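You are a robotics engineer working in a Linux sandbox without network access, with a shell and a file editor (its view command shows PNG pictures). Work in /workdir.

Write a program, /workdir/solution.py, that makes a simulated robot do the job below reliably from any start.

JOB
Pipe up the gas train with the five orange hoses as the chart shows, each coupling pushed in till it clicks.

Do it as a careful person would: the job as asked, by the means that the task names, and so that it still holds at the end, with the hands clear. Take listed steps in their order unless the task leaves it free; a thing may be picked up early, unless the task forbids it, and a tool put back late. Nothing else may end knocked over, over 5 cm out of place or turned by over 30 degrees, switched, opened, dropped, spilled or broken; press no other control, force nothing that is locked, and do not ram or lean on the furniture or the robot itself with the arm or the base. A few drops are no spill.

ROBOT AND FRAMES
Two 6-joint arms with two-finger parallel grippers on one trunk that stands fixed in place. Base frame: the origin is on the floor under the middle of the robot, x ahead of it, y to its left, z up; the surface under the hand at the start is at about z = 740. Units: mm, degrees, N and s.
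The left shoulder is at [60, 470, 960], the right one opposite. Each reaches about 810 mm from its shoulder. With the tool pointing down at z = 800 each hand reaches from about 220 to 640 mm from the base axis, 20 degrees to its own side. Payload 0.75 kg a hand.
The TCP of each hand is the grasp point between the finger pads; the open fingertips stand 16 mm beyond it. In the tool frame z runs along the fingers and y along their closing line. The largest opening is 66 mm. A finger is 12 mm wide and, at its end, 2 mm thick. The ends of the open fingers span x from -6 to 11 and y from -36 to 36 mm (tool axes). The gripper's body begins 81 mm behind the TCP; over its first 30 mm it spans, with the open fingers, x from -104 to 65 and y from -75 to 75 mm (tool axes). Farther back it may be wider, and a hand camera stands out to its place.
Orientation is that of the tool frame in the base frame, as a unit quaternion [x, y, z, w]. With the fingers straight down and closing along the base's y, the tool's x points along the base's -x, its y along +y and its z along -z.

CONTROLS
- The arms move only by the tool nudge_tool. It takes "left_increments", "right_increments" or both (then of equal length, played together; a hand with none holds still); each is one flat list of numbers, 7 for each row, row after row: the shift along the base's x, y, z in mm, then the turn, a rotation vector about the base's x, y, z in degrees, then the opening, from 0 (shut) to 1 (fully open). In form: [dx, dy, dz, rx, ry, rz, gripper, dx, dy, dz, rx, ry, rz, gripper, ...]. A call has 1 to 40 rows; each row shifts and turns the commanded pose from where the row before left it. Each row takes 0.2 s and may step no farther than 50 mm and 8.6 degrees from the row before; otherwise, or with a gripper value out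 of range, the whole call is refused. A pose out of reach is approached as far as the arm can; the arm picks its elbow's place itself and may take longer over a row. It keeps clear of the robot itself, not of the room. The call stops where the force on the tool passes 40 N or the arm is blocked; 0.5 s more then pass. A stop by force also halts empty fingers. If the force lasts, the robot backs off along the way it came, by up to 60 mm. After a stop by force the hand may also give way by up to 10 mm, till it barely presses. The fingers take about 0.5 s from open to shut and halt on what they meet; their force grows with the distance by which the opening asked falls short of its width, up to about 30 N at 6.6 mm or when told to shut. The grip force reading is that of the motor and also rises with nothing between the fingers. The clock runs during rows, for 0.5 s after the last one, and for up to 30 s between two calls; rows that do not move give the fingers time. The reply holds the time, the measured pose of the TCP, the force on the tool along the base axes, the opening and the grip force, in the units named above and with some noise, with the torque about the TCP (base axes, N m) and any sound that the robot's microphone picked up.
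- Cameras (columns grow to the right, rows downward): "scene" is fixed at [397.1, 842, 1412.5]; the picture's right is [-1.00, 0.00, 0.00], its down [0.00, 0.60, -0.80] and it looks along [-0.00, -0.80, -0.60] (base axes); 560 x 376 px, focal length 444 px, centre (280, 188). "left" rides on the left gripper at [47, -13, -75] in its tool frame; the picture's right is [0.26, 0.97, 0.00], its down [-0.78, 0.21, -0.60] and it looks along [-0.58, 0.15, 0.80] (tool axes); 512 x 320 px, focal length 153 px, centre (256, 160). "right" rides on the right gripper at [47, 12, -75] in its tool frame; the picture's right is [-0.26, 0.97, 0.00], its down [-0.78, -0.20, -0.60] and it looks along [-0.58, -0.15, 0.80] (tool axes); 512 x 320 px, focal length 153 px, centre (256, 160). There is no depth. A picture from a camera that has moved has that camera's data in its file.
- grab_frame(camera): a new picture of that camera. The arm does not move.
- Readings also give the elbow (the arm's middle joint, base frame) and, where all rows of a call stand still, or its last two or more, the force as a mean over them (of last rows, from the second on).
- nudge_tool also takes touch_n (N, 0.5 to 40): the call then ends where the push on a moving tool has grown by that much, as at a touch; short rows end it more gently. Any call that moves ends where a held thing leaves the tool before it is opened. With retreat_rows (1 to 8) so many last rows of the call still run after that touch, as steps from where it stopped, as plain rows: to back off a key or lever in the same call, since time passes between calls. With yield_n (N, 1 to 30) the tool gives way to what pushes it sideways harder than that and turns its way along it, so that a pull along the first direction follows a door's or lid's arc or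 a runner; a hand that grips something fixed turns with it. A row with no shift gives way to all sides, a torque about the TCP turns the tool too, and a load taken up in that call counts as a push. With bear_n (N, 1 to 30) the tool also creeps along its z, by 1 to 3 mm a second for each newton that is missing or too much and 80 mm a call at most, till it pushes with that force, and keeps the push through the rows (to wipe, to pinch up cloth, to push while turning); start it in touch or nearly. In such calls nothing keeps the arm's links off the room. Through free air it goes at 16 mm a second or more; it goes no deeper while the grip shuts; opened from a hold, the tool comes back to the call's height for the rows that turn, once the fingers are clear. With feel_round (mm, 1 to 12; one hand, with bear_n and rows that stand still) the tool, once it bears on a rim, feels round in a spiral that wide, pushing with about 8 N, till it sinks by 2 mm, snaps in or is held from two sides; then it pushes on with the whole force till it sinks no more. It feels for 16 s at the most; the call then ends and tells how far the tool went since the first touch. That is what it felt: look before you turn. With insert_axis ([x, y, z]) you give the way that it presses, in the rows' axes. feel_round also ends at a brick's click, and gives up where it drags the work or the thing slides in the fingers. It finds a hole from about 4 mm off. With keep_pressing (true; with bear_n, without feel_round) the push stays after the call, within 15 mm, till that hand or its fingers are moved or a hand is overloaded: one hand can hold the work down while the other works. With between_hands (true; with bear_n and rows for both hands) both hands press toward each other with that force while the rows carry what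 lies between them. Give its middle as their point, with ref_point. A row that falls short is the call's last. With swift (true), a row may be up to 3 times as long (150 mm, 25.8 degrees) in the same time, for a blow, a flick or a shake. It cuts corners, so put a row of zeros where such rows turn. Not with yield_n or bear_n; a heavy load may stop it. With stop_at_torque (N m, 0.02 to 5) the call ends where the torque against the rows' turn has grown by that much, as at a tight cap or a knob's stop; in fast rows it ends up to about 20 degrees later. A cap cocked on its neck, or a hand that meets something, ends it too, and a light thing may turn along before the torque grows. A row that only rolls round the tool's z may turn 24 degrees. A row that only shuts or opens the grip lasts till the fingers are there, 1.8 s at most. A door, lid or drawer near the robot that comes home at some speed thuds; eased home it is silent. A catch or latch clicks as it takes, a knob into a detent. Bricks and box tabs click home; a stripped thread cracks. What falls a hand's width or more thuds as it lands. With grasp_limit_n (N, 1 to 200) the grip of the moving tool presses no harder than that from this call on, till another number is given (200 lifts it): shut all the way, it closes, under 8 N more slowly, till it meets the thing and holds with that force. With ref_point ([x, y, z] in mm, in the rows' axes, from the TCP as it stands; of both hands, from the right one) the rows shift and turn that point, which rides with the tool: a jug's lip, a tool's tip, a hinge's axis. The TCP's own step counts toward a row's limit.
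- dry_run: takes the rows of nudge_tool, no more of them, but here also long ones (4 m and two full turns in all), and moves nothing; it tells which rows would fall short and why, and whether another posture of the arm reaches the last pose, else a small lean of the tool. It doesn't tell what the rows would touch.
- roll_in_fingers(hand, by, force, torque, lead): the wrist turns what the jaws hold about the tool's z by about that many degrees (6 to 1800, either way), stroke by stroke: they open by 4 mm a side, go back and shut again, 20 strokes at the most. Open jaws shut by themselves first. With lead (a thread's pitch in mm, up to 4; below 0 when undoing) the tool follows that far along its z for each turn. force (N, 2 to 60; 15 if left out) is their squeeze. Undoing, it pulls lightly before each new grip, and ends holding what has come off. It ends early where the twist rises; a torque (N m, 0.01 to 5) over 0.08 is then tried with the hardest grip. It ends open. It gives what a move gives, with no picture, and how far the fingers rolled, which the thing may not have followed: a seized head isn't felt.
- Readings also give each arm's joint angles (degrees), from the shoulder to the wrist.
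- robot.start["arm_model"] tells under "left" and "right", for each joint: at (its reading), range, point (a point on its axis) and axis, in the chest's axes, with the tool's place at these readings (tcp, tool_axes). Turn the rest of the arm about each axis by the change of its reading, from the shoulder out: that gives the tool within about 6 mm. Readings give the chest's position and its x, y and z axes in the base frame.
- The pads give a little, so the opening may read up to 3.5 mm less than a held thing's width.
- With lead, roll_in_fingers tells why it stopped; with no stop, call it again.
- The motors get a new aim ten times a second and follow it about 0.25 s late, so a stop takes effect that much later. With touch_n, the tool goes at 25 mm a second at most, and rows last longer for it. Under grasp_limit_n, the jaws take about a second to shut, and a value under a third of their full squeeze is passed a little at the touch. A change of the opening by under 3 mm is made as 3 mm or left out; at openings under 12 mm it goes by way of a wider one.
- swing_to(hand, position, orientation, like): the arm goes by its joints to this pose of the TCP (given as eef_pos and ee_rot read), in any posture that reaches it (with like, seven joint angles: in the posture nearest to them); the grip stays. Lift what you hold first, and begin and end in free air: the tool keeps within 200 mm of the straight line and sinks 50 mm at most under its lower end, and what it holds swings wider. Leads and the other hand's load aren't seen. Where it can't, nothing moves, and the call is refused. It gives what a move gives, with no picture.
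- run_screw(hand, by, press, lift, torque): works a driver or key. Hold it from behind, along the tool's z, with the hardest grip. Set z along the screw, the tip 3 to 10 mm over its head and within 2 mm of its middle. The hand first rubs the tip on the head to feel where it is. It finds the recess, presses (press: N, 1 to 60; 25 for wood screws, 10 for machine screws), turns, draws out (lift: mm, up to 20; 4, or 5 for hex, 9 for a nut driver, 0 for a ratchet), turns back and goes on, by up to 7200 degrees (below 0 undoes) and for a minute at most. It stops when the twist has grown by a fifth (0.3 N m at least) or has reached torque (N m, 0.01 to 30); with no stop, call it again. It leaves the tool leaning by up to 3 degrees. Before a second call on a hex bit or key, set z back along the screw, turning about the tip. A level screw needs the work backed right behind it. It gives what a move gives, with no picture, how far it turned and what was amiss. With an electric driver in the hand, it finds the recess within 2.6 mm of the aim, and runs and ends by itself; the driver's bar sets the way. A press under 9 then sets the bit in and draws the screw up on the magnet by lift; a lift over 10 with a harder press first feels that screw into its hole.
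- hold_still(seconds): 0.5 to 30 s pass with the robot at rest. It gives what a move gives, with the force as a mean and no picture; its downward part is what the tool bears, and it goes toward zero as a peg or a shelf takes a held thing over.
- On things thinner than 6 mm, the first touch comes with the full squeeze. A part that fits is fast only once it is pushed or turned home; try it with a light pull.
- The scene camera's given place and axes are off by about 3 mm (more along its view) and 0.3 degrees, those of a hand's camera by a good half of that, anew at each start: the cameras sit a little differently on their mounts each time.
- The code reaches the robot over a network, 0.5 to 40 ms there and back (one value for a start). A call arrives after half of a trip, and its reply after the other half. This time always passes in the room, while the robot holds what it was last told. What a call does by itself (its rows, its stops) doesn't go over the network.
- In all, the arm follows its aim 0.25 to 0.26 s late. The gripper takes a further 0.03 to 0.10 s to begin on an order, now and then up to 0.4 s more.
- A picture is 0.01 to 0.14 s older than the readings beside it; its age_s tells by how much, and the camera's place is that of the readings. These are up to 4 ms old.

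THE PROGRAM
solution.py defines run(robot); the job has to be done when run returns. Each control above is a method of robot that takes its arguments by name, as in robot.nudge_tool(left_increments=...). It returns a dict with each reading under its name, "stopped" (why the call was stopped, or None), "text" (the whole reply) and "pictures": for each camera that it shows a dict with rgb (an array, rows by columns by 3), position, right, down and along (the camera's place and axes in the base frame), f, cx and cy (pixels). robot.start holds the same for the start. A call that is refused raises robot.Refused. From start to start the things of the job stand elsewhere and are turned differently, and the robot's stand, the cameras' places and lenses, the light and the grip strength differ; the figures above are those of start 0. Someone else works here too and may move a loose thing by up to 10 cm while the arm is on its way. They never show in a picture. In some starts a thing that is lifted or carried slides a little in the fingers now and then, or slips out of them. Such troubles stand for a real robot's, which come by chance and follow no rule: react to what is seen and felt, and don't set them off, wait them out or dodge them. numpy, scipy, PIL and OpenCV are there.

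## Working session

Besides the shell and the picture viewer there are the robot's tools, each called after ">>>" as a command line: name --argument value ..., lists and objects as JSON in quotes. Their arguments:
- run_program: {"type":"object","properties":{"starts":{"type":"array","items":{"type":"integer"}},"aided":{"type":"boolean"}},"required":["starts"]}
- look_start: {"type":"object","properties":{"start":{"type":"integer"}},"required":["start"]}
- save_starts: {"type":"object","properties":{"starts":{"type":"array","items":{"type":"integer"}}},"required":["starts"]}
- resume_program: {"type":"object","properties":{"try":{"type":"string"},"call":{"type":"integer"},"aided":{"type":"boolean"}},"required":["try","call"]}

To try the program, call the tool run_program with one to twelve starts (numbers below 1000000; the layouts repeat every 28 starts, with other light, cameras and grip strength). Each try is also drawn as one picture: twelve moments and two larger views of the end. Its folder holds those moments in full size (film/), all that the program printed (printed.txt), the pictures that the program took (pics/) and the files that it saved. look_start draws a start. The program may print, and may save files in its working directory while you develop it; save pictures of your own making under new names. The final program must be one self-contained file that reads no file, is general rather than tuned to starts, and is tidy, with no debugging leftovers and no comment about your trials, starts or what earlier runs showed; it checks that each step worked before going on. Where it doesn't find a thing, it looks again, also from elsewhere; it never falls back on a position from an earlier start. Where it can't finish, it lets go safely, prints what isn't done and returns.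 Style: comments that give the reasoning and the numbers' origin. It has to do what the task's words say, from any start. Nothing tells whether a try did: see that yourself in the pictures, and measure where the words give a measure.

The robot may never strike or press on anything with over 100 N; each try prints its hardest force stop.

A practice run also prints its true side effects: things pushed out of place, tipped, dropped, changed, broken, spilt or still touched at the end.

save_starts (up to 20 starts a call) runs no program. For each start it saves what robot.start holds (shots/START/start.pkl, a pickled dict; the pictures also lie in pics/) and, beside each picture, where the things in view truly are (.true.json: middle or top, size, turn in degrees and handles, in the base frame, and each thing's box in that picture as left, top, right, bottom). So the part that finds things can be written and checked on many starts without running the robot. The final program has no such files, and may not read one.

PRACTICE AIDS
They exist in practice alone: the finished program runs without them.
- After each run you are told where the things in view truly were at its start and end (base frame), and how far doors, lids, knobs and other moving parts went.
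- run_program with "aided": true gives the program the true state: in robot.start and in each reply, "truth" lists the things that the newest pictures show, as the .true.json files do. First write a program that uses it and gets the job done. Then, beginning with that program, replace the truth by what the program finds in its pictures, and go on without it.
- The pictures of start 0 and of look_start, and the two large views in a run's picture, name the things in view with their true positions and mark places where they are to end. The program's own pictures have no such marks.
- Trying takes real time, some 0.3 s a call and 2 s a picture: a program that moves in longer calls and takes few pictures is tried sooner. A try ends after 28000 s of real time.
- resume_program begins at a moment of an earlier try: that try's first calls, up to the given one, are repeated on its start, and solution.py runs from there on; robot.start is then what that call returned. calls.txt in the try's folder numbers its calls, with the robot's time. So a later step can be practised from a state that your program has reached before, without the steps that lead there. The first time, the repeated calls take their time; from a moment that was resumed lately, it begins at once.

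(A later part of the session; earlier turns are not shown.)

```bash
cd /workdir && cat src/e_plan.py
```

```text
# ---------------------------------------------------------------- keeping clear

# The hand as spheres in tool axes (x, y, z, radius), from its given spans and its pictures: one
# finger with y counted from its pad, and the body: rail, the blocks on either side of it, the
# wrist, and the rail's two front edges. The room's sizes are measured in the pictures.
FINGER_SPHERES = np.array([[-3, 2.5, 13, 3], [6.5, 2.5, 13, 3], [-1, 4, 1, 5], [7, 4, 1, 5], [3, 8, -18, 11],
                           [2, 18, -50, 20]])
BODY_SPHERES = np.array([[0, 58, -96, 19], [0, -58, -96, 19], [0, 25, -96, 25], [0, -25, -96, 25], [48, 0, -92, 21],
                         [-82, 0, -102, 28], [-48, 0, -112, 22], [0, 0, -135, 36], [0, 0, -170, 34], [0, 0, -200, 34]]
                        + [[x, s * y, -87, 10] for x in (-18, 18) for s in (1, -1) for y in (33, 51, 69)])
PLATFORM_EDGE, PLATFORM_TOP = 185., 835.  # the stand that carries the arms
VESSEL_RADIUS, PLATE_HALF, PLATE_TOP = 35., np.array([44., 350.]), 747.
ARCH_FOOT, ARCH_TOP = 936., 1030.  # a finished hose rises straight, then arches over the ports between its own
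CHART_GAP = 90.  # nothing goes farther behind the rack than this: the chart stands there


def arm_spheres(side, q, width, held=None):
    """Centres (..., n, 3) and radii of spheres that cover forearm and hand, and a held coupling."""
    elbow, wrist, tcp, tool, _ = chain(side, q)
    finger = FINGER_SPHERES + [0, width / 2, 0, 0]
    hand = [finger, finger * [1, -1, 1, 1], BODY_SPHERES]
    if held is not None:
        hand.append(np.array([[*held.centre, 9], [*held.centre + held.axis * (TIP - 4), 4]]))
    hand = np.vstack(hand)
    centres = tcp[..., None, :] + hand[:, :3] @ np.swapaxes(tool, -1, -2)
    forearm = wrist[..., None, :] + np.array([[.2], [.4], [.6]]) * (elbow - wrist)[..., None, :]
    return np.concatenate([centres, forearm], -2), np.r_[hand[:, 3], [30] * 3]


def beyond(*excess):
    """The distance from a box or cylinder, given how far a point is past each of its faces."""
    excess = np.array(np.broadcast_arrays(*excess))
    return norm(np.maximum(excess, 0), axis=0) + np.minimum(excess.max(0), 0)


class Room:
    """What the arms have to keep clear of."""

    def __init__(self, calibration):
        self.calibration, self.plugged = calibration, set()
        self.hose = np.zeros((0, 3))  # points along a hose that hangs from the rack
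        self.random = np.random.default_rng(0)

    def local(self, points):
        """World points in the rack's frame."""
        origin, axes = self.calibration.rack()
        return (points - origin) @ axes

    def port(self, name):
        """The middle of a socket's mouth."""
        origin, axes = self.calibration.rack()
        return origin + axes @ PORTS[name]

    def distance(self, points):
        """From the stand, the rack and the finished hoses."""
        x, y, z = np.moveaxis(self.local(points), -1, 0)
        across = y - (2.5 - np.clip(np.round(2.5 - y / PITCH), 0, 5)) * PITCH
        gaps = [beyond(points[..., 0] - PLATFORM_EDGE, z - PLATFORM_TOP), CHART_GAP - x,
                beyond(np.hypot(points[..., 0] - 60, abs(points[..., 1]) - 470) - 75, z - 1000),
                beyond(abs(x) - PLATE_HALF[0], abs(y) - PLATE_HALF[1], z - PLATE_TOP),
                beyond(np.hypot(x, across) - VESSEL_RADIUS, z - 825),
                beyond(abs(x) - HEAD_HALF[0], abs(across) - HEAD_HALF[1], z - SOCKET_TOP + RING_HEIGHT)]
        for name in self.plugged:
            gaps.append(beyond(np.hypot(x, y - PORTS[name][1]) - NUT_CORNER, z - ARCH_FOOT))
        for pair in PAIRS:
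            if self.plugged >= set(pair):  # an arch counts as a wall, since a hand that gets into one is hooked
                low, high = sorted(PORTS[name][1] for name in pair)
                gaps.append(beyond(abs(x) - HOSE_RADIUS, low - y, y - high, ARCH_FOOT - z, z - ARCH_TOP))
        return np.min(gaps, 0)

    def clearance(self, side, q, width, held=None, travelling=False, mind_hose=True):
        """The least gap for joint angles (..., 6). The fingertips may touch the table, and a held
        coupling's own hose is no obstacle, except when travelling, which also shuns the space of
        the finished hoses above the rack and the other arm's side."""
        centres, radii = arm_spheres(side, q, width, held)
        floor = TABLE + np.select([radii > 12, radii < 6], [10, 0 if travelling else -14], 0)
        gaps = np.minimum(self.distance(centres), centres[..., 2] - floor)
        if mind_hose and len(self.hose):
            hose = norm(centres[..., None, :] - self.hose, axis=-1).min(-1) - HOSE_RADIUS
            gaps = np.minimum(gaps, hose + np.where(radii < 12, 0 if travelling else 100, 0))
        if travelling:  # other things may stand on the table beyond the rack's ends
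            x, y, z = np.moveaxis(self.local(centres), -1, 0)
            gaps = np.min([gaps, beyond(-x - 22, abs(y) - 340, z - ARCH_TOP), beyond(520 - abs(y), z - 830),
                           centres[..., 1] * OUTWARD[side] + 290], 0)
            # Stretched out, or with its wrist over the shoulder, the arm cannot follow rows.
            reach = norm((chain(side, q)[1] - SHOULDER[side])[..., :2], axis=-1)
            return np.min([(gaps - radii).min(-1), (q[..., 2] - 22 * DEG) * 60, reach - 90], 0)
        return (gaps - radii).min(-1)

    def route(self, side, start, goal, width, held=None, extra=None, mind_hose=True):
        """The shortest clear joint path, straight or bent through one or two places; None if none.
        Near its ends it need be no clearer than they are. extra(paths) may add to their cost."""
        share = np.linspace(0, 1, 24)[:, None]
        bends = np.array([4 * share * (1 - share), np.sin(2 * np.pi * share) / 2, np.sin(np.pi * share)**.5])
        ends = self.clearance(side, np.array([start, goal]), width, held, True, mind_hose) - 1
        need = np.minimum(14, np.minimum(ends[0] + 70 * share, ends[1] + 70 * (1 - share))[:, 0])
        best, best_cost = np.zeros((3, 6)), np.inf
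        for spread in (0, 10, 20, 20, 10, 5, 30, 15, 8, 4):
            count = 60 if spread else 1
            shapes = best + self.random.normal(0, spread * DEG, (count, 3, 6)) * [.7, .7, .7, 1, 1, .5] * .6
            paths = start + share * (goal - start) + np.einsum("kso,nkj->nsj", bends, shapes)
            paths = np.clip(paths, JOINT_LOW, JOINT_HIGH)
            paths[:, [0, -1]] = start, goal
            short = np.maximum(need - self.clearance(side, paths, width, held, True, mind_hose), 0).sum(1)
            penalty = 30 * short + (extra(paths) if extra else 0)
            cost = path_length(side, paths) + penalty
            k = cost.argmin()
            if cost[k] < best_cost:
                best, best_cost, path, clear, flawless = shapes[k], cost[k], paths[k], short[k] < 8, penalty[k] < 1
            if flawless and spread in (0, 5):
                break
        return path[1:] if clear else None


def path_length(side, paths):
    """The TCP's way in mm, with 100 mm added for each radian that the tool turns."""
    tcp, tool = forward(side, paths)
    turned = norm(np.diff(tool, axis=-3), axis=(-1, -2)) / np.sqrt(2)
    return (norm(np.diff(tcp, axis=-2), axis=-1) + 100 * turned).sum(-1)


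# ---------------------------------------------------------------- choosing grasps

# Openings at which the fingers hold a nut (14 mm over flats, 16 over corners); the pads give 3.5 mm at most.
NUT_WIDTHS = 10., 17.5
AJAR, LOOSE = .44, .36  # openings to take a coupling and to let it go beside its neighbour
CORNER = np.array([9.5, 0, 16])  # the fingertip's corner on the camera's side
BACK_OFF = 45.  # how far the hand stops short of a grasp, to look


def in_hand(slant, lying=True):
    """A held coupling in tool axes. It slants from the fingers toward the camera, which so sees it
    side-on and the socket past it. The fingertip's corner stays 5 mm short of the nut's face, or it
    would land on the socket's ring. A lying nut can be taken only as deep as the table allows."""
    axis, normal = np.array([np.sin(slant), 0, np.cos(slant)]), np.array([-np.cos(slant), 0, np.sin(slant)])
    depth = NUT_FLAT - 1.5 if lying else NUT_FLAT
    centre = CORNER - 5.5 * axis - (depth - 15.5 * np.cos(slant) * lying) * normal
    return Coupling(centre, axis, np.array([0, 1., 0]))


def holding(held, centre, axis, closing):
    """The TCP and tool axes that put a held coupling at centre along axis, the fingers closing
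    as nearly as can be along closing."""
    closing = unit(closing - axis * (closing @ axis))
    pads = unit(np.array([0, 1., 0]) - held.axis * held.axis[1])
    tool = np.c_[np.cross(closing, axis), closing, axis] @ np.array([np.cross(pads, held.axis), pads, held.axis])
    return centre - tool @ held.centre, tool


def posture_cost(q):
    """Small for a posture with room to correct in: off the joint limits, elbow and wrist bent."""
    margin = np.minimum(q - JOINT_LOW, JOINT_HIGH - q).min()
    return 2 * sum(max(1 - room / (enough * DEG), 0)
                   for room, enough in ((margin, 15), (q[2] - CRANK, 45), (abs(q[4]), 30)))


def stays_bent(q, other):
    """Whether the wrist keeps well off straight between two near postures."""
    return (abs(other - q).max() < 45 * DEG and q[4] * other[4] > 0
            and min(abs(q[4]), abs(other[4])) > STRAIGHT + 4 * DEG)


class Grasp(NamedTuple):
    """One arm's way of holding a coupling where it is."""
    cost: float
    side: str
    q: np.ndarray
    held: Coupling  # in tool axes


def grasps(room, side, coupling):
    """Each way that this arm can take the coupling, best first."""
    if coupling.lying:
        across = unit(np.cross(coupling.axis, UP))
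        ways = [(turn(coupling.axis * roll * DEG) @ across, abs(roll) / 8) for roll in (0, 10, -10, 20, -20, 30, -30)]
    else:
        ways = [(turn(coupling.axis * roll * DEG) @ coupling.frame[:, 0], 0) for roll in range(0, 360, 15)]
    options, backs = [], []
    for slant in (60, 72, 48, 82):
        held = in_hand(slant * DEG, coupling.lying)
        for closing, cost in ways:
            tcp, tool = holding(held, coupling.centre, coupling.axis, closing)
            for q in inverse(side, tcp, tool):
                back = [b for b in inverse(side, tcp - tool[:, 2] * BACK_OFF, tool) if stays_bent(q, b)]
                if back:
                    options.append(Grasp(cost + abs(slant - 62) / 15 + posture_cost(q), side, q, held))
                    backs.append([q, back[0]])
    gaps = room.clearance(side, np.array(backs), AJAR * OPENING).min(1) if options else []
    return sorted([option._replace(cost=option.cost + max(7 - gap, 0) / 3)
                   for option, gap in zip(options, gaps) if gap > 1], key=lambda option: option.cost)


def seats(room, side, held, port):
    """Costs, joint angles and azimuths of the ways that this arm can hold the coupling over the port."""
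    rows, top = [], room.port(port)
    for azimuth in np.arange(-70, 71, 10) * DEG:
        tcp, tool = holding(held, top + UP * NUT_HALF, -UP, heading(azimuth + 90 * DEG))
        for q in inverse(side, tcp, tool):
            for above in inverse(side, tcp + UP * 20, tool):
                if stays_bent(q, above):
                    rows.append([posture_cost(q) + (azimuth / (70 * DEG))**2, azimuth, *q, *above])
    rows = np.array(rows).reshape(-1, 14)
    gaps = room.clearance(side, rows[:, 2:8], LOOSE * OPENING)
    rows, gaps = rows[gaps > 1.5], gaps[gaps > 1.5]
    return rows[:, 0] + np.maximum(7 - gaps, 0) / 3, rows[:, 8:], rows[:, 1]


def best_seat(options, q, trail=None):
    """The cost and joint angles of the seat that is best reached from q. If the hose is to hang
    toward the azimuth trail, the hand has to come from another side."""
    costs, joints, azimuths = options
    if not len(costs):
        return np.inf, None
    costs = costs + abs(joints - q) @ [.2, .2, .2, .45, .45, .45]
    if trail is not None:
        costs = costs + np.maximum(abs(wrapped(trail - azimuths)) - 95 * DEG, 0) / (20 * DEG)
    return costs.min(), joints[costs.argmin()]


class Move(NamedTuple):
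    """One coupling's way into a port, or to a place of rest."""
    cost: float = np.inf
    coupling: Coupling = None
    grasp: Grasp = None
    port: str = None
    trail: float = None  # the azimuth in which the hose is to hang from the port
    rest: Grasp = None
    bare: bool = False  # the "coupling" is a stretch of bare hose
    height: float = 0.  # how far over the place of rest it has to be carried


def cheapest(moves):
    return min(moves, key=lambda move: move.cost, default=Move())


class Planner:
    """Weighs the moves that are open with the room as it is now."""
    TRAIL = 138 * DEG  # a first end's hose should hang in front of the rack, beside the hand

    def __init__(self, room, whim=0.):
        self.room, self.known, self.whim = room, {}, whim  # whim: chance costs, so as not to repeat what failed

    def once(self, key, compute):
        """Keep a result for the life of this planner."""
            self.known[key] = compute()

    def grasps(self, coupling):
        """The better grasps of both arms."""
        return self.once(coupling, lambda: [grasp for side in SHOULDER
                                            for grasp in grasps(self.room, side, coupling)[:40]])

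    def move(self, coupling, port, trail=None):
        """The best way to take the coupling into the port with one grasp."""
        best = Move()
        for grasp in self.grasps(coupling):
            options = self.once((grasp.side, port, *grasp.held.centre),
                                lambda: seats(self.room, grasp.side, grasp.held, port))
            cost = grasp.cost + best_seat(options, grasp.q, trail)[0] + self.whim * self.room.random.random()
            if cost < best.cost:
                best = Move(cost, coupling, grasp, port, trail)
        return best

    def relay(self, coupling, places):
        """The best way to set the coupling down at one of the places, which are given as couplings,
        each with the cost of going on from there."""
        moves = [Move(grasp.cost + rest.cost + onward + .5 * abs(grasp.q - rest.q).sum(), coupling, grasp, rest=rest)
                 for place, onward in places for rest in self.grasps(place) for grasp in self.grasps(coupling)
                 if rest.side == grasp.side and rest.held.axis @ grasp.held.axis > .999]
        return cheapest(moves)

    def last_move(self, end, anchor, port):
        """The best way on with a hose's loose end: into its port, or else round to the rack's front."""
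        move = self.move(end, port)
        if move.cost > 8:
            places = [hanging(self.room.port(anchor), azimuth * DEG)[1] for azimuth in range(125, 240, 10)]
            detour = self.relay(end, [(place, 2 * self.move(place, port).cost + 4) for place in places])
            move = cheapest([move, detour])
        return move

    def draw_out(self, anchor, port):
        """The best way to take the hanging hose by its middle and hang it out to the rack's front."""
        hangs = [hanging(self.room.port(anchor), azimuth * DEG) for azimuth in range(135, 230, 15)]
        moves = [self.relay(Coupling(*stretch(self.room.hose, length)),
                            [(Coupling(*stretch(curve, length)),
                              self.move(end, port).cost + self.whim * self.room.random.random())
                             for curve, end in hangs])
                 for length in (180., 210., 240.)]
        return cheapest(moves)._replace(bare=True)

    def first_move(self, coupling, pair):
        """The best way to begin a pair with this coupling, with an eye on the hose's other end. The hose
        has to hang to the side to which it lies: it cannot swing past the hand, nor past the rack."""
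        moves, lie = [], azimuth_of(-coupling.axis)
        trail = np.copysign(self.TRAIL, lie)
        for port, other in (pair, pair[::-1]):
            later = self.once((port, trail), lambda: self.move(hanging(self.room.port(port), trail)[1], other).cost)
            move = self.move(coupling, port, trail)
            moves.append(move._replace(cost=move.cost + later + 4 * np.cos(lie)**2))
        return cheapest(moves)

    def pull_off(self, coupling, crossing):
        """The best way to draw a hose off the rack, which it crosses at that point, and lay it on the
        table, short of the other things that stand beyond the rack's ends."""
        ways = [heading(azimuth * DEG) for azimuth in (115, 122, 129, -115, -122, -129)]
        places = [Coupling(crossing * [1, 1, 0] + way * (SPAN + 70) + UP * (TABLE + NUT_FLAT), way) for way in ways]
        return self.relay(coupling, [(place, 3 * norm(place.axis - coupling.axis)) for place in places
                                     if abs(self.room.local(place.centre)[1]) < 500])._replace(height=200.)

    def begin(self, hoses, pairs):
        """Share out the hoses among the pairs so that all first moves are easy; returns the easiest."""
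        table = [[cheapest(move._replace(cost=move.cost + c.trouble)
                           for c in hose.ends for move in [self.first_move(c, pair)])
                  for hose in hoses] + [Move()] * len(pairs) for pair in pairs]
        rows, columns = linear_sum_assignment([[min(move.cost, 40) for move in row] for row in table])
        move = cheapest(table[i][j] for i, j in zip(rows, columns))
        if move.grasp is None:  # what is left lies out of reach of the hand that would have to plug it
            places = [Coupling(np.array([x, y, TABLE + NUT_FLAT]), np.array([0, way, 0.]))
                      for x in (300., 370.) for way in (1, -1) for y in (0, way * 70)]
            places = [(place, min(self.first_move(place, pair).cost for pair in pairs)) for place in places]
            move = cheapest(self.relay(c, [(place, onward + c.trouble + 3 * norm(place.axis - c.axis))
                                           for place, onward in places]) for hose in hoses for c in hose.ends)
        return move


def hanging(top, azimuth):
    """The curve and free coupling of a hose that is plugged in at top only. As seen in the
    pictures, it arches 100 mm over the socket and stands on its tip some 205 mm away."""
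    end = Coupling(top * [1, 1, 0] + heading(azimuth) * 205 + UP * (TABLE + 23), heading(azimuth) * .35 - UP * .937)
    u = np.linspace(0, 1, 30)[:, None]
    knots = [top + UP * 30, top + UP * 170, end.centre - end.axis * 200, end.centre - end.axis * 20]
    return sum(k * w * u**n * (1 - u)**(3 - n) for n, (k, w) in enumerate(zip(knots, (1, 3, 3, 1)))), end
```

```bash
cd /workdir && cat src/f_job.py src/d_arm.py
```

```text
# ---------------------------------------------------------------- moving and looking

class Trouble(Exception):
    """A step did not work; the job looks again and goes on from what it sees."""


class Body:
    """Both arms and the cameras. One arm works at a time, while the other waits at its side."""

    def __init__(self, robot):
        self.robot, self.calibration = robot, Calibration(robot.start)
        self.room = Room(self.calibration)
        self.arms = {side: Arm(robot, side, self.calibration) for side in SHOULDER}
        self.arm = self.arms["right"]

    def picture(self, arm):
        """A hand's view, placed by its joints alone."""
        view = View(self.robot.grab_frame(camera=arm.side)["pictures"][arm.side])
        self.calibration.adopt(view, arm.side, arm.read, arm.width)
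        return view

    def look(self):
        """The working hand's view, lined up with the rack where that shows."""
        view = self.picture(self.arm)
        view.pinned = self.calibration.update(view, self.room.plugged)
        note("view", eye=view.eye, axes=view.axes, pinned=view.pinned, clear=view.clear > .5, rack=self.calibration.rack(), q=self.arm.q) #D
        return view

    def scene(self):
        """The fixed camera's view, lined up with the rack."""
        view = View(self.robot.grab_frame(camera="scene")["pictures"]["scene"])
        origin, axes = self.calibration.rack()
        doubt = np.diag([6] * 3 + [.3 * DEG] * 3)**2  # its own 3 mm and 0.3 degrees, and the arms' few mm
        x = fit_edges([view], RackModel(self.room.plugged), origin, axes, view.eye, doubt,
                      [(9, 4), (6, 2.5), (4, 1.5), (3, .8)])[0]
        view.eye, view.axes = view.eye - x[:3], turn(-x[3:]) @ view.axes
        note("view", eye=view.eye, axes=view.axes, pinned=True, clear=view.clear > .5, rack=self.calibration.rack()) #D
        return view

    def travel(self, goal, held=None, extra=None, **options):
        """Take the working arm to these joint angles, round what is in the way."""
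        arm = self.arm
        width = max(arm.width, options.get("grip", 0) * OPENING)
        for _ in range(3):
            routes = (self.room.route(arm.side, arm.q, goal, width, held, extra, mind_hose)
                      for mind_hose in (True, True, False))  # at worst a hanging hose may be brushed aside
            path = next((path for path in routes if path is not None), None)
            if path is None:
                raise Trouble("there is no clear way")
            if arm.go(path, **options):
                return
            if arm.stopped:  # else the arm has only fallen behind its rows, and may go on from there
                break
        raise Trouble("the arm was stopped on its way")

    def posture(self, side, tcp, azimuth, pitch):
        """Joint angles that put the empty hand there (angles in degrees), or None."""
        options = [q for q in inverse(side, np.array(tcp, float), pointing(azimuth * DEG, pitch * DEG))
                   if self.room.clearance(side, q, OPENING, travelling=True) > 8]
        return min(options, key=lambda q: abs(q - self.arms[side].q).sum() + abs(q[3]), default=None)

    def park(self):
        """Take the working arm up and to its own side, out of the other's way."""
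        s = OUTWARD[self.arm.side]
        for place in ([310, s * 400, 1070], [260, s * 430, 1130]):
            q = self.posture(self.arm.side, place, -s * 30, 20)
            if q is not None:
                return self.travel(q, grip=1., pace=45.)

    def use(self, side):
        """Make this the working arm."""
        if side != self.arm.side:
            self.park()
            self.arm = self.arms[side]
        return self.arm

    def looks_from(self, stations, sides=None):
        """A view from each station (place, azimuth, pitch) that an arm can get to."""
        views = []
        for station in stations:
            for side in sides or sorted(self.arms, key=lambda side: side != self.arm.side):
                q = self.posture(side, *station)
                if q is not None:
                    self.use(side)
                    self.travel(q, grip=1., pace=45.)
                    views.append(self.look())
                    break
        return views

    def close_up(self, point):
        """Up to two near views of a point, from sides at least 50 degrees apart."""
        views, taken = [], []
        for azimuth in sorted(range(-90, 91, 15), key=lambda a: abs(abs(a) - 30) + self.room.random.uniform(0, 10)):
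            if len(views) < 2 and all(abs(azimuth - other) >= 50 for other in taken):
                for distance, pitch in ((90, 50), (110, 35), (130, 15)):
                    place = point - pointing(azimuth * DEG, pitch * DEG)[:, 2] * distance
                    new = self.looks_from([(place, azimuth, pitch)])
                    if new:
                        views, taken = views + new, taken + [azimuth]
                        break
        return views

    def calibrate(self):
        """Find the rack, then look at it from varied postures till both arms know where they are."""
        for height, pitch in ((1080, 22), (1130, 10), (1040, 35)):
            views = []
            for side in sorted(self.arms, key=lambda side: -OUTWARD[side] * self.arms[side].pose()[0][1]):
                arm, s = self.arms[side], OUTWARD[side]
                options = inverse(side, np.array([320, s * 230, height]), pointing(-s * 15 * DEG, pitch * DEG))
                arm.swing(min(options, key=lambda q: abs(q - arm.read).sum()))
                views.append(self.picture(arm))
            scene = View(self.robot.grab_frame(camera="scene")["pictures"]["scene"])
            self.calibration.begin(*find_rack(views + [scene]))
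            if all([self.calibration.update(view) for view in views]):
                break
            print("rack not found", self.calibration.rack(), [v.fit for v in views]) #D
        else:
            raise Trouble("the rack was not found")
        for side, s in OUTWARD.items():
            x, y = self.calibration.rack()[0][:2]
            views = self.looks_from([([x - 150, y + s * 290, 980], -s * 40, 30), ([x - 90, s * 170, 935], s * 10, 55),
                                     ([x - 170, s * 110, 1010], s * 15, 22)], [side])
            print("rack", self.calibration.rack()[0], [np.round(v.fit, 2).tolist() for v in views]) #D
            if sum(view.pinned for view in views) < 2:
                raise Trouble("the rack does not show as expected")


# ---------------------------------------------------------------- arm control

# The joints' servo stiffness in N m per radian, from pressing on a fixed thing.
STIFFNESS = np.array([100., 150., 160., 25., 60., 10.])
# How far an aim has to lead a joint: against the load (per N m), and against friction, which
# has a fixed part and one that grows with the load. Fitted to the readings of free moves.
SAG = np.array([0, .145, .15, 1., .5, 0]) * DEG
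FRICTION = np.array([.2, .05, 0, .17, .15, .25]) * DEG
LOAD_FRICTION = np.array([0, .09, .11, 0, 0, 0]) * DEG
OPENING = 66.
RESISTED = 20.  # a force reading above this is more than the joints' friction (15 N or so)
STRAIGHT = 8 * DEG  # with the wrist straighter than this, the robot may lose track of rows


def loads(side, q):
    """The torque of the arm's weight on each joint in N m, taking the links as four point masses."""
    elbow, wrist, _, tool, axes = chain(side, q)
    pivots = np.array([SHOULDER[side], SHOULDER[side], elbow, wrist, wrist, wrist])
    masses = [(.8, (SHOULDER[side] + elbow) / 2, 2), (.7, (elbow + wrist) / 2, 3), (.3, wrist, 4),
              (.75, wrist + tool[:, 2] * 80, 6)]
    return sum(9.8e-3 * kg * (np.cross(UP, at - pivots) * axes).sum(1) * (np.arange(6) < joints)
               for kg, at, joints in masses)


class Arm:
    """One arm, steered in joint space. q is in true angles; read and aim are in the motors' angles."""

    def __init__(self, robot, side, calibration):
        self.robot, self.side, self.calibration, self.grip = robot, side, calibration, 1.
        self.learnt = {1: np.zeros(6), -1: np.zeros(6)}  # further lead needed, by the way a joint moves
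        self.heard, self.descending = "", np.zeros(6)
        self.take(robot.start)
        self.aim = self.read.copy()

    @property
    def q(self):
        return self.read + self.calibration.offsets(self.side)

    @property
    def clicked(self):
        return "snap" in self.heard or "click" in self.heard

    def pose(self):
        """The TCP and the tool's axes."""
        return forward(self.side, self.q)

    def at(self, point):
        """Where a point given in tool axes is."""
        tcp, tool = self.pose()
        return tcp + tool @ point

    def take(self, reply):
        """Keep a reply's readings. The pose is read more finely than the joint angles."""
        side, self.stopped = self.side, reply.get("stopped")
        q = np.array(reply[side + "_joint angles"])[[0, 1, 3, 4, 5, 6]] * DEG * JOINT_SIGN[side]
        tool = Rotation.from_quat(reply[side + "_ee_rot"]).as_matrix()
        self.read = follow(side, q, np.array(reply[side + "_eef_pos"]), tool, 30.)
        self.width, self.squeeze = reply[side + "_grip_width"], reply[side + "_finger_force"]
        self.force = np.array(reply.get(side + "_mean force", reply[side + "_ft_force"]))
        self.heard += " ".join(row for row in reply.get("text", "").splitlines() if row.startswith("heard"))

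    def swing(self, aim):
        """Go to an aim by the robot's own joint move. This also makes the commanded pose known exactly."""
        tcp, tool = forward(self.side, aim)
        like = np.insert(aim * JOINT_SIGN[self.side] / DEG, 2, 0)
        self.take(self.robot.swing_to(hand=self.side, position=tcp.tolist(), like=like.tolist(),
                                      orientation=Rotation.from_matrix(tool).as_quat().tolist()))
        self.aim = self.read.copy() if self.stopped else aim
        return not self.stopped

    def settle(self):
        """Rows are steps from the commanded pose, so once that is in doubt it has to be set anew."""
        stopped, self.aim = self.stopped, self.read.copy()
        with suppress(self.robot.Refused):  # close to the stand; the readings will do till the next time
            self.swing(self.read + self.lead(self.read, 0))
        self.stopped = stopped

    def send(self, aims, grip=None, rest=1, pace=35., lag=30., **options):
        """Play joint aims as rows of at most pace mm, then rest. False if the call was stopped or fell
        short, or if the hand ends over lag mm off: rows that the arm cannot follow end a call silently."""
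        self.grip = self.grip if grip is None else grip
        corners = np.array([self.aim, *aims])
        dense = np.vstack([corners[:1]] + [np.linspace(a, b, 3 + int(abs(b - a).max() / DEG))[1:]
                                           for a, b in zip(corners, corners[1:])])
        tcp, tool = forward(self.side, dense)
        # A row may turn the tool by 8.6 degrees; 7 leaves a margin, and no joint is asked for over 9.
        effort = np.max([norm(np.diff(tcp, axis=0), axis=1) / pace, abs(np.diff(dense, axis=0)).max(1) / (9 * DEG),
                         norm(turn_of(tool[1:] @ tool[:-1].transpose(0, 2, 1)), axis=1) / (7 * DEG)], 0)
        effort = np.r_[0, np.cumsum(effort + 1e-6)]
        marks = np.r_[np.linspace(0, effort[-1], int(effort[-1]) + 2), [effort[-1]] * rest]
        steps = np.stack([np.interp(marks, effort, joint) for joint in dense.T], 1)
        tcp, tool = forward(self.side, steps)
        rows = np.c_[np.diff(tcp, axis=0), turn_of(tool[1:] @ tool[:-1].transpose(0, 2, 1)) / DEG,
                     np.full(len(steps) - 1, self.grip)]
        for first in range(0, len(rows), 40):
            part = rows[first:first + 40]
            reply = self.robot.nudge_tool(**{self.side + "_increments": part.ravel().tolist()}, **options)
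            self.take(reply)
            self.aim = steps[first + len(part)]
            due, due_tool = forward(self.side, self.aim - self.lead(self.read, 0))
            at, at_tool = forward(self.side, self.read)
            behind = norm(due - at) + 100 * norm(turn_of(due_tool @ at_tool.T))
            if self.stopped or "now the measured" in reply["text"] or "short by" in reply["text"] or behind > lag:
                print("STOP", self.side, self.stopped, [r for r in reply["text"].splitlines() if "stop" in r or "short by" in r], due - at) #D
                self.stopped = self.stopped or norm(self.force) > RESISTED
                self.settle()
                return False
        return True

    def fingers(self, grip):
        """Open or shut, and give the fingers time."""
        return self.send([self.aim], grip, rest=3)

    def lead(self, read, way):
        """How far the aims must be ahead for joints that move in these ways (1, -1, or 0 at rest)."""
        torque = loads(self.side, read)
        return (-SAG * torque + way * (FRICTION + LOAD_FRICTION * abs(torque))
                + (1 + way) / 2 * self.learnt[1] + (1 - way) / 2 * self.learnt[-1])

    def go(self, path, learn=.6, **options):
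        """Follow a joint path, leading each joint by its lag, and learn the lags from the result."""
        kept, way, last, turned = self.aim - self.read, np.zeros(6), self.read, self.read
        aims = []
        for q in path - self.calibration.offsets(self.side):
            now = np.where(abs(q - last) * LEVER > .15, np.sign(q - last), 0)
            turned = np.where((now != 0) & (now != way), last, turned)
            way, last = np.where(now != 0, now, way), np.where(now != 0, q, last)
            aims.append(last + np.where(way != 0, self.lead(last, way), kept))
        while aims:  # by rows, but past a straight wrist by short joint moves
            bend = np.array([self.aim, *aims])[:, 4]
            straight = (np.minimum(bend[1:], bend[:-1]) < STRAIGHT) & (np.maximum(bend[1:], bend[:-1]) > -STRAIGHT)
            count = min(np.argmax(np.r_[straight != straight[0], True]), 5 if straight[0] else len(aims))
            if not (self.swing(aims[count - 1]) if straight[0] else self.send(aims[:count], **options)):
                return False
            aims = aims[count:]
        if straight[0] and not self.send([self.aim], **options):
            return False
        moved = (self.read - turned) * way * LEVER > .25
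        for s, learnt in self.learnt.items():
            learnt += learn * (way == s) * np.where(moved, last - self.read, s * .15 * DEG)
            np.clip(learnt, -.8 * DEG, .8 * DEG, out=learnt)
        return True

    def move(self, goal, tool=None, point=np.zeros(3), within=None, **options):
        """Take a point of the tool straight to the goal; with within, correct till it is that near."""
        tool, miss = self.pose()[1] if tool is None else tool, np.inf
        for _ in range(4 if within else 1):
            learnt = {way: lead.copy() for way, lead in self.learnt.items()}
            if not self.go(line(self.side, self.q, goal, tool, point), **options):
                return False
            miss, before = norm(self.at(point) - goal), miss
            if miss > max(before - .3, 3):  # something is in the way, which teaches nothing about the joints
                self.learnt = learnt
                break
            if within and miss < within:
                break
        return True

    def poise(self, goal, tool, point):
        """Bring a point to the goal from above, each joint arriving the way it turns in a descent.
        Friction then holds them all back alike, so that this repeats well and lower() goes straight."""
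        for _ in range(3):
            q, above = [follow(self.side, self.q, goal + UP * rise, tool, 3., point) for rise in (0, 4)]
            back = np.sign(above - q + .02 * DEG) * .25 * DEG  # the waist stands still, so it may go either way
            if not self.go(np.array([above + back, q]), learn=.9, pace=8.):
                return False
            if norm((self.at(point) - goal)[:2]) < .5:
                break
        self.descending = self.aim - self.read
        return True

    def lower(self, goal, tool, point, push=0., **options):
        """After poise(): aim a point at the goal, and so far past it that the soft joints push down."""
        q = follow(self.side, self.q, goal, tool, 3., point)
        torque = jacobian(self.side, q, goal)[2] * -push / 1000
        aim = q - self.calibration.offsets(self.side) + self.descending + torque / STIFFNESS
        return self.send([aim], **{"pace": 4., "rest": 2, "lag": np.inf, **options})
```

```bash
cd /workdir && cat src/c_find.py
```

```text
# ---------------------------------------------------------------- finding couplings

class CouplingModel:
    """The edges of nut, stem and sleeve. The nut has flats toward its y axis."""
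    PLAIN, SLEEVE, BEVEL, REAR = range(4)
    FAINT = .08  # in the hand's shadow the nut is nearly as grey as the table

    def outline(self, eye, coarse):
        """The edges that show from the eye. A coarse fit leaves out the faint ones on the nut's faces."""
        edges, toward = Outline(), level(eye)
        side, distance = np.cross(UP, toward), norm(eye[:2])
        shade = 6.5 * eye[2] / max(distance, 1)  # how much of stem or sleeve the nut hides
        for s in (1, -1):
            out = s * side + toward * 4 / distance
            along = np.linspace(1.5, TIP - NUT_HALF - 2.5, 6)
            edges.add(out * STEM_RADIUS + np.outer(NUT_HALF + along, UP), UP, out, self.PLAIN, along > -shade)
            along = np.linspace(.12, .88, 5) * SLEEVE_LENGTH
            radii = np.interp(along, [0, SLEEVE_LENGTH], SLEEVE_RADII)
            edges.add(np.outer(radii, out) - np.outer(NUT_HALF + along, UP), UP, out, self.SLEEVE, along > shade)
        angles = np.linspace(-.6, .6, 5)
        rim = np.outer(np.cos(angles), toward) * np.sign(TIP - eye[2]) + np.outer(np.sin(angles), side)
        edges.add(rim * (STEM_RADIUS - .7) + UP * TIP, np.cross(UP, rim), UP, self.PLAIN)
        corners = np.array([heading(k * 60 * DEG) for k in range(6)]) * NUT_CORNER
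        middles = (corners + np.roll(corners, -1, 0)) / 2
        facing = ((eye - middles) * middles).sum(1) > .06 * norm(eye) * NUT_FLAT
        for k in range(6):
            inner = facing[k] and facing[k - 1]
            edges.add(corners[k] + np.outer(np.linspace(-.8, .8, 5) * NUT_HALF, UP), UP, unit(corners[k]),
                      self.PLAIN, (facing[k] or facing[k - 1]) and not (inner and coarse))
            flat = unit(corners[(k + 1) % 6] - corners[k])
            points = middles[k] + np.outer([-2.3, 0, 2.3], flat)
            free = abs(points @ side) > SLEEVE_RADII[0] + .5
            edges.add(points + UP * NUT_HALF, flat, UP, self.PLAIN, facing[k] | free & (eye[2] > NUT_HALF))
            edges.add(points - UP * (NUT_HALF - NUT_BEVEL), flat, -UP, self.BEVEL, facing[k] and not coarse)
            edges.add(points * (1 - NUT_BEVEL / NUT_FLAT) - UP * NUT_HALF, flat, -UP, self.REAR,
                      free & ~facing[k] if eye[2] < -NUT_HALF else facing[k])
        return edges.arrays()

    def likely(self, view, kinds, line, brightening):
        """The nut's rear bevel catches the light. Taking one of its edges for the other would
        misjudge the nut's length, and so its distance, by 2 per cent."""
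        orange = sample(view.orange, line)
        inside, outside, kinds = orange[:, :-8], orange[:, 8:], kinds[:, None]
        return np.select([kinds == self.SLEEVE, kinds == self.BEVEL, kinds == self.REAR],
                         [inside * (1 - outside), brightening > 0, brightening < 0], 1 - inside)


class Coupling:
    """A coupling's place: the nut's centre, and its frame, whose z is the way the stem points."""

    def __init__(self, centre, axis, flat=UP):
        across = unit(np.cross(flat + [1e-3, 2e-3, 0], axis))
        self.centre, self.frame = centre, np.c_[across, np.cross(axis, across), axis]
        self.score, self.trouble = 0., 0.  # how surely it is seen, and how awkwardly it lies

    @property
    def tip(self):
        return self.centre + self.axis * TIP

    @property
    def axis(self):
        return self.frame[:, 2]

    @property
    def lying(self):
        return self.centre[2] < TABLE + 22 and abs(self.axis[2]) < .35

    def moved(self, origin, axes):
        """The same coupling, given in a frame that has this origin and these axes."""
        return Coupling(origin + axes @ self.centre, axes @ self.axis, axes @ self.frame[:, 1])

    def within(self, origin, axes):
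        """The same coupling as seen from such a frame."""
        return self.moved(-origin @ axes, axes.T)

    def fit(self, views, shift, spin, reach=4, axes=np.eye(3)):
        """A copy refined by the edges in the views; its score is the share of edges found. shift and
        spin (degrees) are the doubts in its place and turn: one number, or one for each of the axes."""
        prior = np.zeros((6, 6))
        prior[:3, :3] = axes * np.square(shift) @ axes.T
        prior[3:, 3:] = axes * np.square(spin) @ axes.T * DEG**2 + np.outer(self.axis, self.axis) * (6 * DEG)**2
        schedule = [step for step in [(9, 4.5), (6, 2.5), (4, 1.5), (3, .8), (2, .5), (2, .5)] if step[0] <= reach]
        x, _, kinds, found = fit_edges(views, CouplingModel(), self.centre, self.frame, self.centre, prior, schedule)
        found = found[kinds != CouplingModel.BEVEL]  # it shows only from close by
        fitted = Coupling(self.centre + x[:3], *(turn(x[3:]) @ self.frame).T[:0:-1])
        fitted.score = found.mean() if len(found) else 0.
        return fitted

    def fit_any_roll(self, *how):
        """The same where it is not known which way the nut's flats face."""
        return surest(Coupling(self.centre, self.axis, turn(self.axis * roll * DEG) @ self.frame[:, 1]).fit(*how)
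                      for roll in (0, 15, 30, 45))

    def laid(self):
        """Flat on the table, if it seems nearly so: the table tells better than a picture."""
        if abs(self.centre[2] - TABLE - NUT_FLAT) > 4 or abs(self.axis[2]) > .2:
            return self
        return Coupling(self.centre * [1, 1, 0] + UP * (TABLE + NUT_FLAT), level(self.axis))


def surest(couplings):
    return max(couplings, key=lambda c: c.score, default=None)


# Probes around the place where the hose enters the nut: mm toward the tip, and across.
PROBES = np.array([[-3, 0], [-8, 0], [-14, 0], [-21, 0],  # hose
                   [4, 3], [4, -3], [11, 3], [11, -3], [18, 3], [18, -3],  # nut
                   [4, 13], [4, -13], [16, 13], [16, -13], [28, 7], [28, -7], [-7, 10], [-7, -10]], np.float32)


def end_score(view, pixels, along, across):
    """How much the picture looks like a hose ending in a nut, from 0 to 1. along and across are
    the pixel steps of a millimetre. The hose's own red tells how bright white is just there."""
    probes = pixels[..., None, :] + PROBES[:, :1] * along[..., None, :] + PROBES[:, 1:] * across[..., None, :]
    orange, pale = sample(view.orange, probes), sample(view.pale, probes)
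    white = sample(view.red, probes[..., :4, :]).mean(-1) + .02
    nut, around = pale[..., 4:10].mean(-1) / white, pale[..., 10:] / white[..., None]
    contrast = ramp(abs(nut[..., None] - around) - .14, .2).mean(-1)
    return (orange[..., :4].mean(-1)**2 * (1 - orange[..., 4:10].mean(-1))**3 * (1 - orange[..., 10:].mean(-1))**2
            * ramp(nut - .68, .55) * (.2 + .8 * contrast))


def coupling_score(views, centres, axes):
    """The views' joint support for couplings at these places; near views that see them side-on count most."""
    support, weights = 0, .3
    for view in views:
        rears, sight = centres - axes * NUT_HALF, unit(centres - view.eye)
        pixels, normal = view.project(rears), np.cross(axes, sight)
        along, across = view.project(rears + axes) - pixels, view.project(rears + unit(normal)) - pixels
        shown = view.sees(centres) & view.sees(rears - axes * 12)
        weight = shown * np.minimum(2 * norm(along, axis=-1), 1) * norm(normal, axis=-1)
        support, weights = support + weight * end_score(view, pixels, along, across), weights + weight
    return support / weights


def hose_ends(view):
    """Pixels and picture directions of all that looks like a hose's end."""
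    solid = (view.orange > .5).astype(np.uint8)
    rim = cv2.morphologyEx(solid, cv2.MORPH_GRADIENT, np.ones((2, 2), np.uint8)) > 0
    hose_red = cv2.dilate(view.red * solid, np.ones((3, 3), np.uint8))
    bright = cv2.dilate(view.pale, np.ones((5, 5), np.uint8)) > .5 * hose_red
    pixels = np.argwhere(rim & bright & (view.clear > 0))[:, ::-1].astype(np.float32)
    # The hose's width gives the scale; its direction is sought.
    radius = cv2.dilate(cv2.distanceTransform(solid, cv2.DIST_L2, 3), np.ones((9, 9), np.uint8))
    scale = np.maximum(sample(radius, pixels) - .3, 1.1)[:, None, None] / SLEEVE_RADII[1]
    ways = np.array([heading(a)[:2] for a in np.arange(24) * 15 * DEG], np.float32)
    scores = np.max([end_score(view, pixels[:, None], ways * scale * size, ways[:, ::-1] * [-1, 1] * scale)
                     for size in (.6, 1.)], 0) if len(pixels) else np.zeros((0, 1))
    ends = []
    for k in np.argsort(-scores.max(1)):
        if scores[k].max() < .3 or len(ends) == 24:
            break
        way = ways[scores[k].argmax()]
        if all(norm(pixels[k] - p) > 12 * scale[k].item() or way @ w < 0 for p, w in ends):
            ends.append((pixels[k], way))
    return ends


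def find_couplings(views, allowed):
    """Couplings in the region where allowed(points) holds, best first.

    A hose end in one picture leaves a distance and a slant open. Either it lies on the table, or
    the other views settle them; the edges decide between the two.
    """
    guesses, slants = [], np.linspace(-48, 48, 9)[:, None] * DEG
    for view in views:
        for pixel, way in hose_ends(view):
            ray = view.ray(pixel)
            sideways = unit(view.ray(pixel + way) - ray)
            rears = view.eye + np.outer(np.arange(70, 1500, 4), ray)
            rears = rears[allowed(rears) & (rears[:, 2] > TABLE + 12)]
            slanted = np.cos(slants) * sideways + np.sin(slants) * ray
            slanted = slanted[slanted[:, 2] < .2]  # a loose end does not point up
            options = [((rears[:, None] + slanted * NUT_HALF).reshape(-1, 3), np.tile(slanted, (len(rears), 1)), False)]
            if ray[2] < -.2:
                rears = view.eye + np.outer((TABLE + NUT_FLAT + np.array([0, 4, 8, 12]) - view.eye[2]) / ray[2], ray)
                rears, flat = rears[allowed(rears)], unit(sideways - ray * sideways[2] / ray[2])
                options.append((rears + flat * NUT_HALF, np.tile(flat, (len(rears), 1)), True))
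            for centres, axes, lying in options:
                if len(centres):
                    scores = coupling_score(views, centres, axes) - lying * .006 * (centres[:, 2] - TABLE - NUT_FLAT)
                    guesses.append((scores.max(), lying, Coupling(centres[scores.argmax()], axes[scores.argmax()])))
    found, tried = [], []
    for score, lying, c in sorted(guesses, key=lambda guess: -guess[0]):
        if score > .25 and not any(lying == other and norm(c.centre - at) < 6 for at, other in tried):
            tried.append((c.centre, lying))
            c = c.fit(views, (3, 3, 1.5), (4, 4, 12)) if lying else c.fit_any_roll(views, 3, 12)
            c.score = np.sqrt(coupling_score(views, c.centre, c.axis)) * ramp(c.score - .4, .5) * (1 if lying else .75)
            found.append(c)

    def echoes(c, other):
        """Whether c is the other again, or is in the air just where some picture shows the other."""
        apart = c.centre - other.centre
        in_line = any(norm(np.cross(apart, unit(other.centre - view.eye))) < NUT_FLAT for view in views)
        return norm(apart) < 13 or in_line and not c.lying

    kept = []
    for c in sorted(found, key=lambda c: -c.score):
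        if c.score > .2 and not any(echoes(c, other) for other in kept):
            kept.append(c)
    return kept


def sleeve_foot(view, top):
    """The height over a socket at which a grey nut gives way to an orange sleeve, or None. Of all
    a coupling's edges this one is the surest, whatever is behind it and however it leans."""
    heights, toward = np.arange(6, 44, .25), view.eye - top
    grid = top + heights[:, None, None] * UP + np.arange(-6, 6.1, .5)[:, None] * unit(np.cross(UP, toward))
    red, _, blue = np.moveaxis(sample(view.image, view.project(grid)), -1, 0)
    warmth = cv2.blur((red - blue) / (red + blue + 10), (9, 1))[:, 4:-4]
    below, above = [np.array([warmth[k + a:k + b].mean(0) for k in range(40, 124)]) for a, b in ((-32, 0), (0, 24))]
    k, column = np.unravel_index((above - below - abs(below)).argmax(), above.shape)
    profile = warmth[k + 20:k + 60, column]
    low, high = profile[:8].mean(), profile[-8:].mean()
    orange = sample(view.orange, view.project(grid[k + 48:k + 68, column + 2:column + 7])).mean()
    if high - low < .25 or low > .2 or orange < .4:  # else it is a label on the chart
        return None
    height = heights[k + 60] - .25 * np.clip((profile - low) / (high - low), 0, 1).sum()
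    slope = (toward[2] - height) / norm(toward[:2])  # what shows is the near rim of sleeve or nut
    blur = .8 * norm(toward) / view.focal  # the bright nut spreads by nearly a pixel
    return height + slope * (SLEEVE_RADII[0] if slope > 0 else NUT_FLAT) - blur


def standing(views, top):
    """How high a nut stands over the socket at top, to about 0.5 mm, or None if the views show none there."""
    feet = [foot for foot in (sleeve_foot(view, top) for view in views) if foot is not None]
    if not feet:
        return None
    gap = np.mean(feet) - 2 * NUT_HALF
    c = Coupling(top + UP * (NUT_HALF + gap), -UP, heading(0)).fit_any_roll(views, (1, 1, .7), 3)
    print("   standing %.2f gap %.1f" % (c.score, gap)) #D
    return gap if c.score > .3 and gap > -2.5 else None


def refind(coupling, view, radius):
    """The coupling as a near view shows it, within radius of where it was thought to be, or None.
    One view says little about distance, so that stays near the old estimate, or the table's."""
    normal = UP if coupling.lying else unit(coupling.centre - view.eye)
    side = unit(np.cross(normal, coupling.axis))
    ticks = np.arange(-radius, radius + .1, 2.)
    u, v, angle = [g.reshape(-1, 1) for g in np.meshgrid(ticks, ticks, np.arange(-30, 31, 10) * DEG)]
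    centres, axes = coupling.centre + u * side + v * np.cross(side, normal), turn(angle * normal) @ coupling.axis
    scores = coupling_score([view], centres, axes) * np.exp(-(u**2 + v**2) / (2 * radius)**2 - angle**2 / 2)[:, 0]
    best = scores.argmax()
    moved = Coupling(centres[best], axes[best], coupling.frame[:, 1])
    guesses, tries, doubts = [(coupling, 3, 0), (moved, 8, .06)], [], np.c_[side, np.cross(normal, side), normal]
    if coupling.lying and moved.laid() is moved:  # it seems to rest on a hose, but may be on the table after all
        sight = moved.centre - view.eye
        on_table = view.eye + sight * (TABLE + NUT_FLAT - view.eye[2]) / sight[2]
        guesses.append((Coupling(on_table, level(moved.axis)), 8, .02))
    for c, spin, handicap in guesses:
        c = c.laid().fit_any_roll([view], (2.5, 2.5, 1 if c.laid() is not c else 2), (2, 2, spin), 6, doubts)
        support = coupling_score([view], c.centre, c.axis)
        c.score = (c.score + .5 * support - handicap) * (support > .08)
        tries.append(c)
    best = surest(tries)
    print("   refind %.2f" % scores.max(), [round(c.score, 2) for c in tries], best.centre - coupling.centre, best.axis, coupling.axis) #D
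    return best if best.score > .5 else None


def hose_gaps(view):
    """Each pixel's distance from a hose. Far off, a hose is two pixels wide and loses its colour,
    but it is still more orange than what lies around it."""
    light = np.log(cv2.GaussianBlur(view.image, (0, 0), .6) + 15)
    warmth = np.clip((light[..., :2] - light[..., 1:]) * [1.5, 1.2] * 60 + 128, 0, 255)
    around = np.dstack([cv2.medianBlur(warmth[..., k].astype(np.uint8), 15) for k in range(2)])
    thin = ((warmth - around).min(2) > 6.5) & (view.value > .15)
    return cv2.distanceTransform((~thin & (view.orange < .3)).astype(np.uint8), cv2.DIST_L2, 3)


def trace(views, coupling, hanging):
    """Follow a hose in the views from this coupling to its other one.

    A beam search lays smooth curves of the hose's length, 10 mm at a time, and keeps those that run
    on orange in most views. Returns the curve, the other coupling and how well the views bear them out.
    """
    step, beam, length = 10., 500, SPAN - 2 * NUT_HALF
    gaps = [hose_gaps(view) for view in views]
    bends = np.array([[0., 0.]] + [heading(k * 2 * np.pi / count)[:2] * size
                                   for size, count in ((.12, 6), (.27, 10), (.5, 12)) for k in range(count)])

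    def misfit(points):
        """0 on the hose and 1 well off it, over the views; what a view can't see counts half. On the
        table, where one view is enough to fix a place, such a view has little say."""
        seen = np.array([view.sees(points) for view in views])
        off = [sample(gap, view.project(points)) * view.depth(points) / view.focal / 5
               for view, gap in zip(views, gaps)]
        return np.average(np.where(seen, np.minimum(off, 1), .5), 0, np.where(seen | hanging, 1, .15))

    def unlikely(points, ways, left):
        """A hanging hose comes down from among the finished ones; a loose one lies low and about straight."""
        if hanging:
            return np.maximum(points[..., 2] - SOCKET_TOP - .7 * left, 0) / 30
        straightness = (ways * unit(points - coupling.centre)).sum(-1)
        return np.maximum(points[..., 2] - TABLE - 10, 0) / 60 + 6 * (1 - straightness)

    ways, costs, best = np.array([-coupling.axis]), np.zeros(1), (np.inf,)
    curves = np.array([coupling.centre + np.outer([NUT_HALF, NUT_HALF + step], ways[0])])
    for count in range(2, int((length + 30) / step)):
        side = unit(np.cross(ways, [.36, .48, .8]))
        onward = unit(ways[:, None] + bends[:, :1] * side[:, None] + bends[:, 1:] * np.cross(ways, side)[:, None])
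        points = curves[:, -1:] + step * onward
        total = (costs[:, None] + misfit(points) + .9 * (bends**2).sum(1)
                 + np.maximum(TABLE + 2 - points[..., 2], 0) / 3 + unlikely(points, onward, length - count * step))
        points, onward, total = points.reshape(-1, 3), onward.reshape(-1, 3), total.ravel()
        order = np.argsort(total)[:beam * 8]
        cells = np.c_[points[order] / 4, onward[order] * 4].round()  # alike curves would crowd out the rest
        order = order[np.sort(np.unique(cells, axis=0, return_index=True)[1])[:beam]]
        curves = np.concatenate([curves[order // len(bends)], points[order, None]], 1)
        ways, costs = onward[order], total[order]
        for past in (-3, 0, 3) if count * step > length - 20 else ():
            centres = curves[:, -1] + ways * (NUT_HALF + past)
            merit = (costs / count - .4 * coupling_score(views, centres, ways)
                     + .15 * ((count * step + past - length) / 20)**2)
            k = merit.argmin()
            best = min(best, (merit[k], curves[k], Coupling(centres[k], ways[k])), key=lambda b: b[0])
    return best[1], best[2].fit(views, 3, 8), 1 - misfit(best[1]).mean()


def stretch(curve, lengths):
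    """Points of a curve, and its directions there, at these lengths along it."""
    marks = np.r_[0, np.cumsum(norm(np.diff(curve, axis=0), axis=1))]
    behind, points, ahead = [np.stack([np.interp(np.add(lengths, d), marks, x) for x in curve.T], -1)
                             for d in (-8, 0, 8)]
    return points, unit(ahead - behind)


class Hose(NamedTuple):
    """A loose hose: its curve from tip to tip, the couplings found on it, and how surely it is seen."""
    curve: np.ndarray
    ends: list
    quality: float


def find_hoses(views, allowed):
    """The loose hoses, each followed from the surer of its couplings."""
    hoses = []
    for c in find_couplings(views, allowed):
        own = [hose for hose in hoses if len(hose.ends) == 1 and norm(hose.curve[-1] - c.tip) < 25]
        if own:
            own[0].ends.append(c)
        elif c.score > .3:
            curve, other, quality = trace(views, c, hanging=False)
            hoses.append(Hose(np.vstack([c.tip, curve[:-1], other.centre, other.tip]), [c], quality))
    return hoses


def dimming(view, curve, lengths):
    """The share by which a hose's bright crest fades over these lengths along it, or None if that
    does not show. The crest is the way along the hose whose dimmest point is brightest."""
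    bare = TIP + NUT_HALF + SLEEVE_LENGTH
    points, ways = stretch(curve, np.arange(max(lengths[0] - 12, bare), min(lengths[-1] + 12, bare + HOSE_LENGTH - 8)))
    if len(points) < 12:
        return .1  # only its nut is there, which either hides the other hose or does not
    if not view.sees(points).all():
        return None
    band = points[:, None] + np.arange(-6, 6.1, .4)[:, None] * unit(np.cross(ways, UP))[:, None]
    glow = sample(view.red - view.pale, view.project(band))
    crest = glow[0]
    for row in glow[1:]:
        crest = np.minimum(row, np.max([crest, np.r_[crest[1:], 0], np.r_[0, crest[:-1]]], 0))
    return 1 - crest.max() / max(min(glow[:4].max(), glow[-4:].max()), .01)


def crossing(views, hose, other):
    """Where two hoses meet and the chance that the first lies under the second; None if they don't.
    The lower one is dimmed there by the upper one's shadow, though only by some 5 per cent."""
    lengths = np.arange(0, SPAN + 2 * TIP, 2.)
    points, others = stretch(hose.curve, lengths)[0], stretch(other.curve, lengths)[0]
    near = norm(points[:, None, :2] - others[:, :2], axis=2) < 8
    if not near.any():
        return None
    dims = [(dimming(view, hose.curve, lengths[near.any(1)]), dimming(view, other.curve, lengths[near.any(0)]))
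            for view in views]
    lead = [own - others for own, others in dims if own is not None and others is not None]
    return points[near.any(1)].mean(0), .1 + .8 * ramp(np.mean(lead or [0]), .12)


def awkwardness(coupling, hose, hoses, views, edge):
    """A cost for beginning with this coupling: for doubt, for things where the fingers would come
    down, and for hoses on top. These slide down the lifted one to its far end, swinging about their
    own end, and must not go over the table's edge (its x). A hose that is near it comes first."""
    across = unit(np.cross(coupling.axis, UP))
    fingers = coupling.centre - UP * 2 + [a * coupling.axis + b * across
                                          for a in (-12, -4, 4) for b in (-17, -12, 12, 17)]
    shown = np.array([view.sees(fingers) for view in views])
    orange = (shown * [sample(view.orange, view.project(fingers)) for view in views]).sum(0) / (shown.sum(0) + .5)
    cost = (6 * orange.max() + 4 * (not coupling.lying) + 8 * (coupling.centre[2] > TABLE + 50)
            + 6 * max(.7 - coupling.score, 0) + 15 * max(.75 - hose.quality, 0)
            - 3 * (hose.curve[:, 0].min() < edge + 20))
    far = hose.curve[-1 if coupling is hose.ends[0] else 0]
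    for other in (other for other in hoses if other is not hose and other.quality > .65):
        cost += 3 * any(norm(fingers - c.centre, axis=1).min() < 13 for c in other.ends)
        place, under = crossing(views, hose, other) or (far, 0)
        for pivot in other.curve[[0, -1]]:
            swung = pivot + unit(far - pivot) * SPAN
            cost += under * (2 + 10 * ramp(norm(pivot - place) - SPAN / 2, 150) * ramp(edge + 20 - swung[0], 100))
    return cost


def confirmed(guess, views):
    """A coupling as near views bear it out, or None. In the hand's shadow its nut may be as grey as
    the table, so the edges count more than its whiteness."""
    if not views:
        return None
    c = guess.fit_any_roll(views, 3, 8, 6)
    print("   close", len(views), c.centre, c.axis, "%.2f %.2f" % (c.score, coupling_score(views, c.centre, c.axis))) #D
    return c if c.score + .5 * coupling_score(views, c.centre, c.axis) > .45 else None
```

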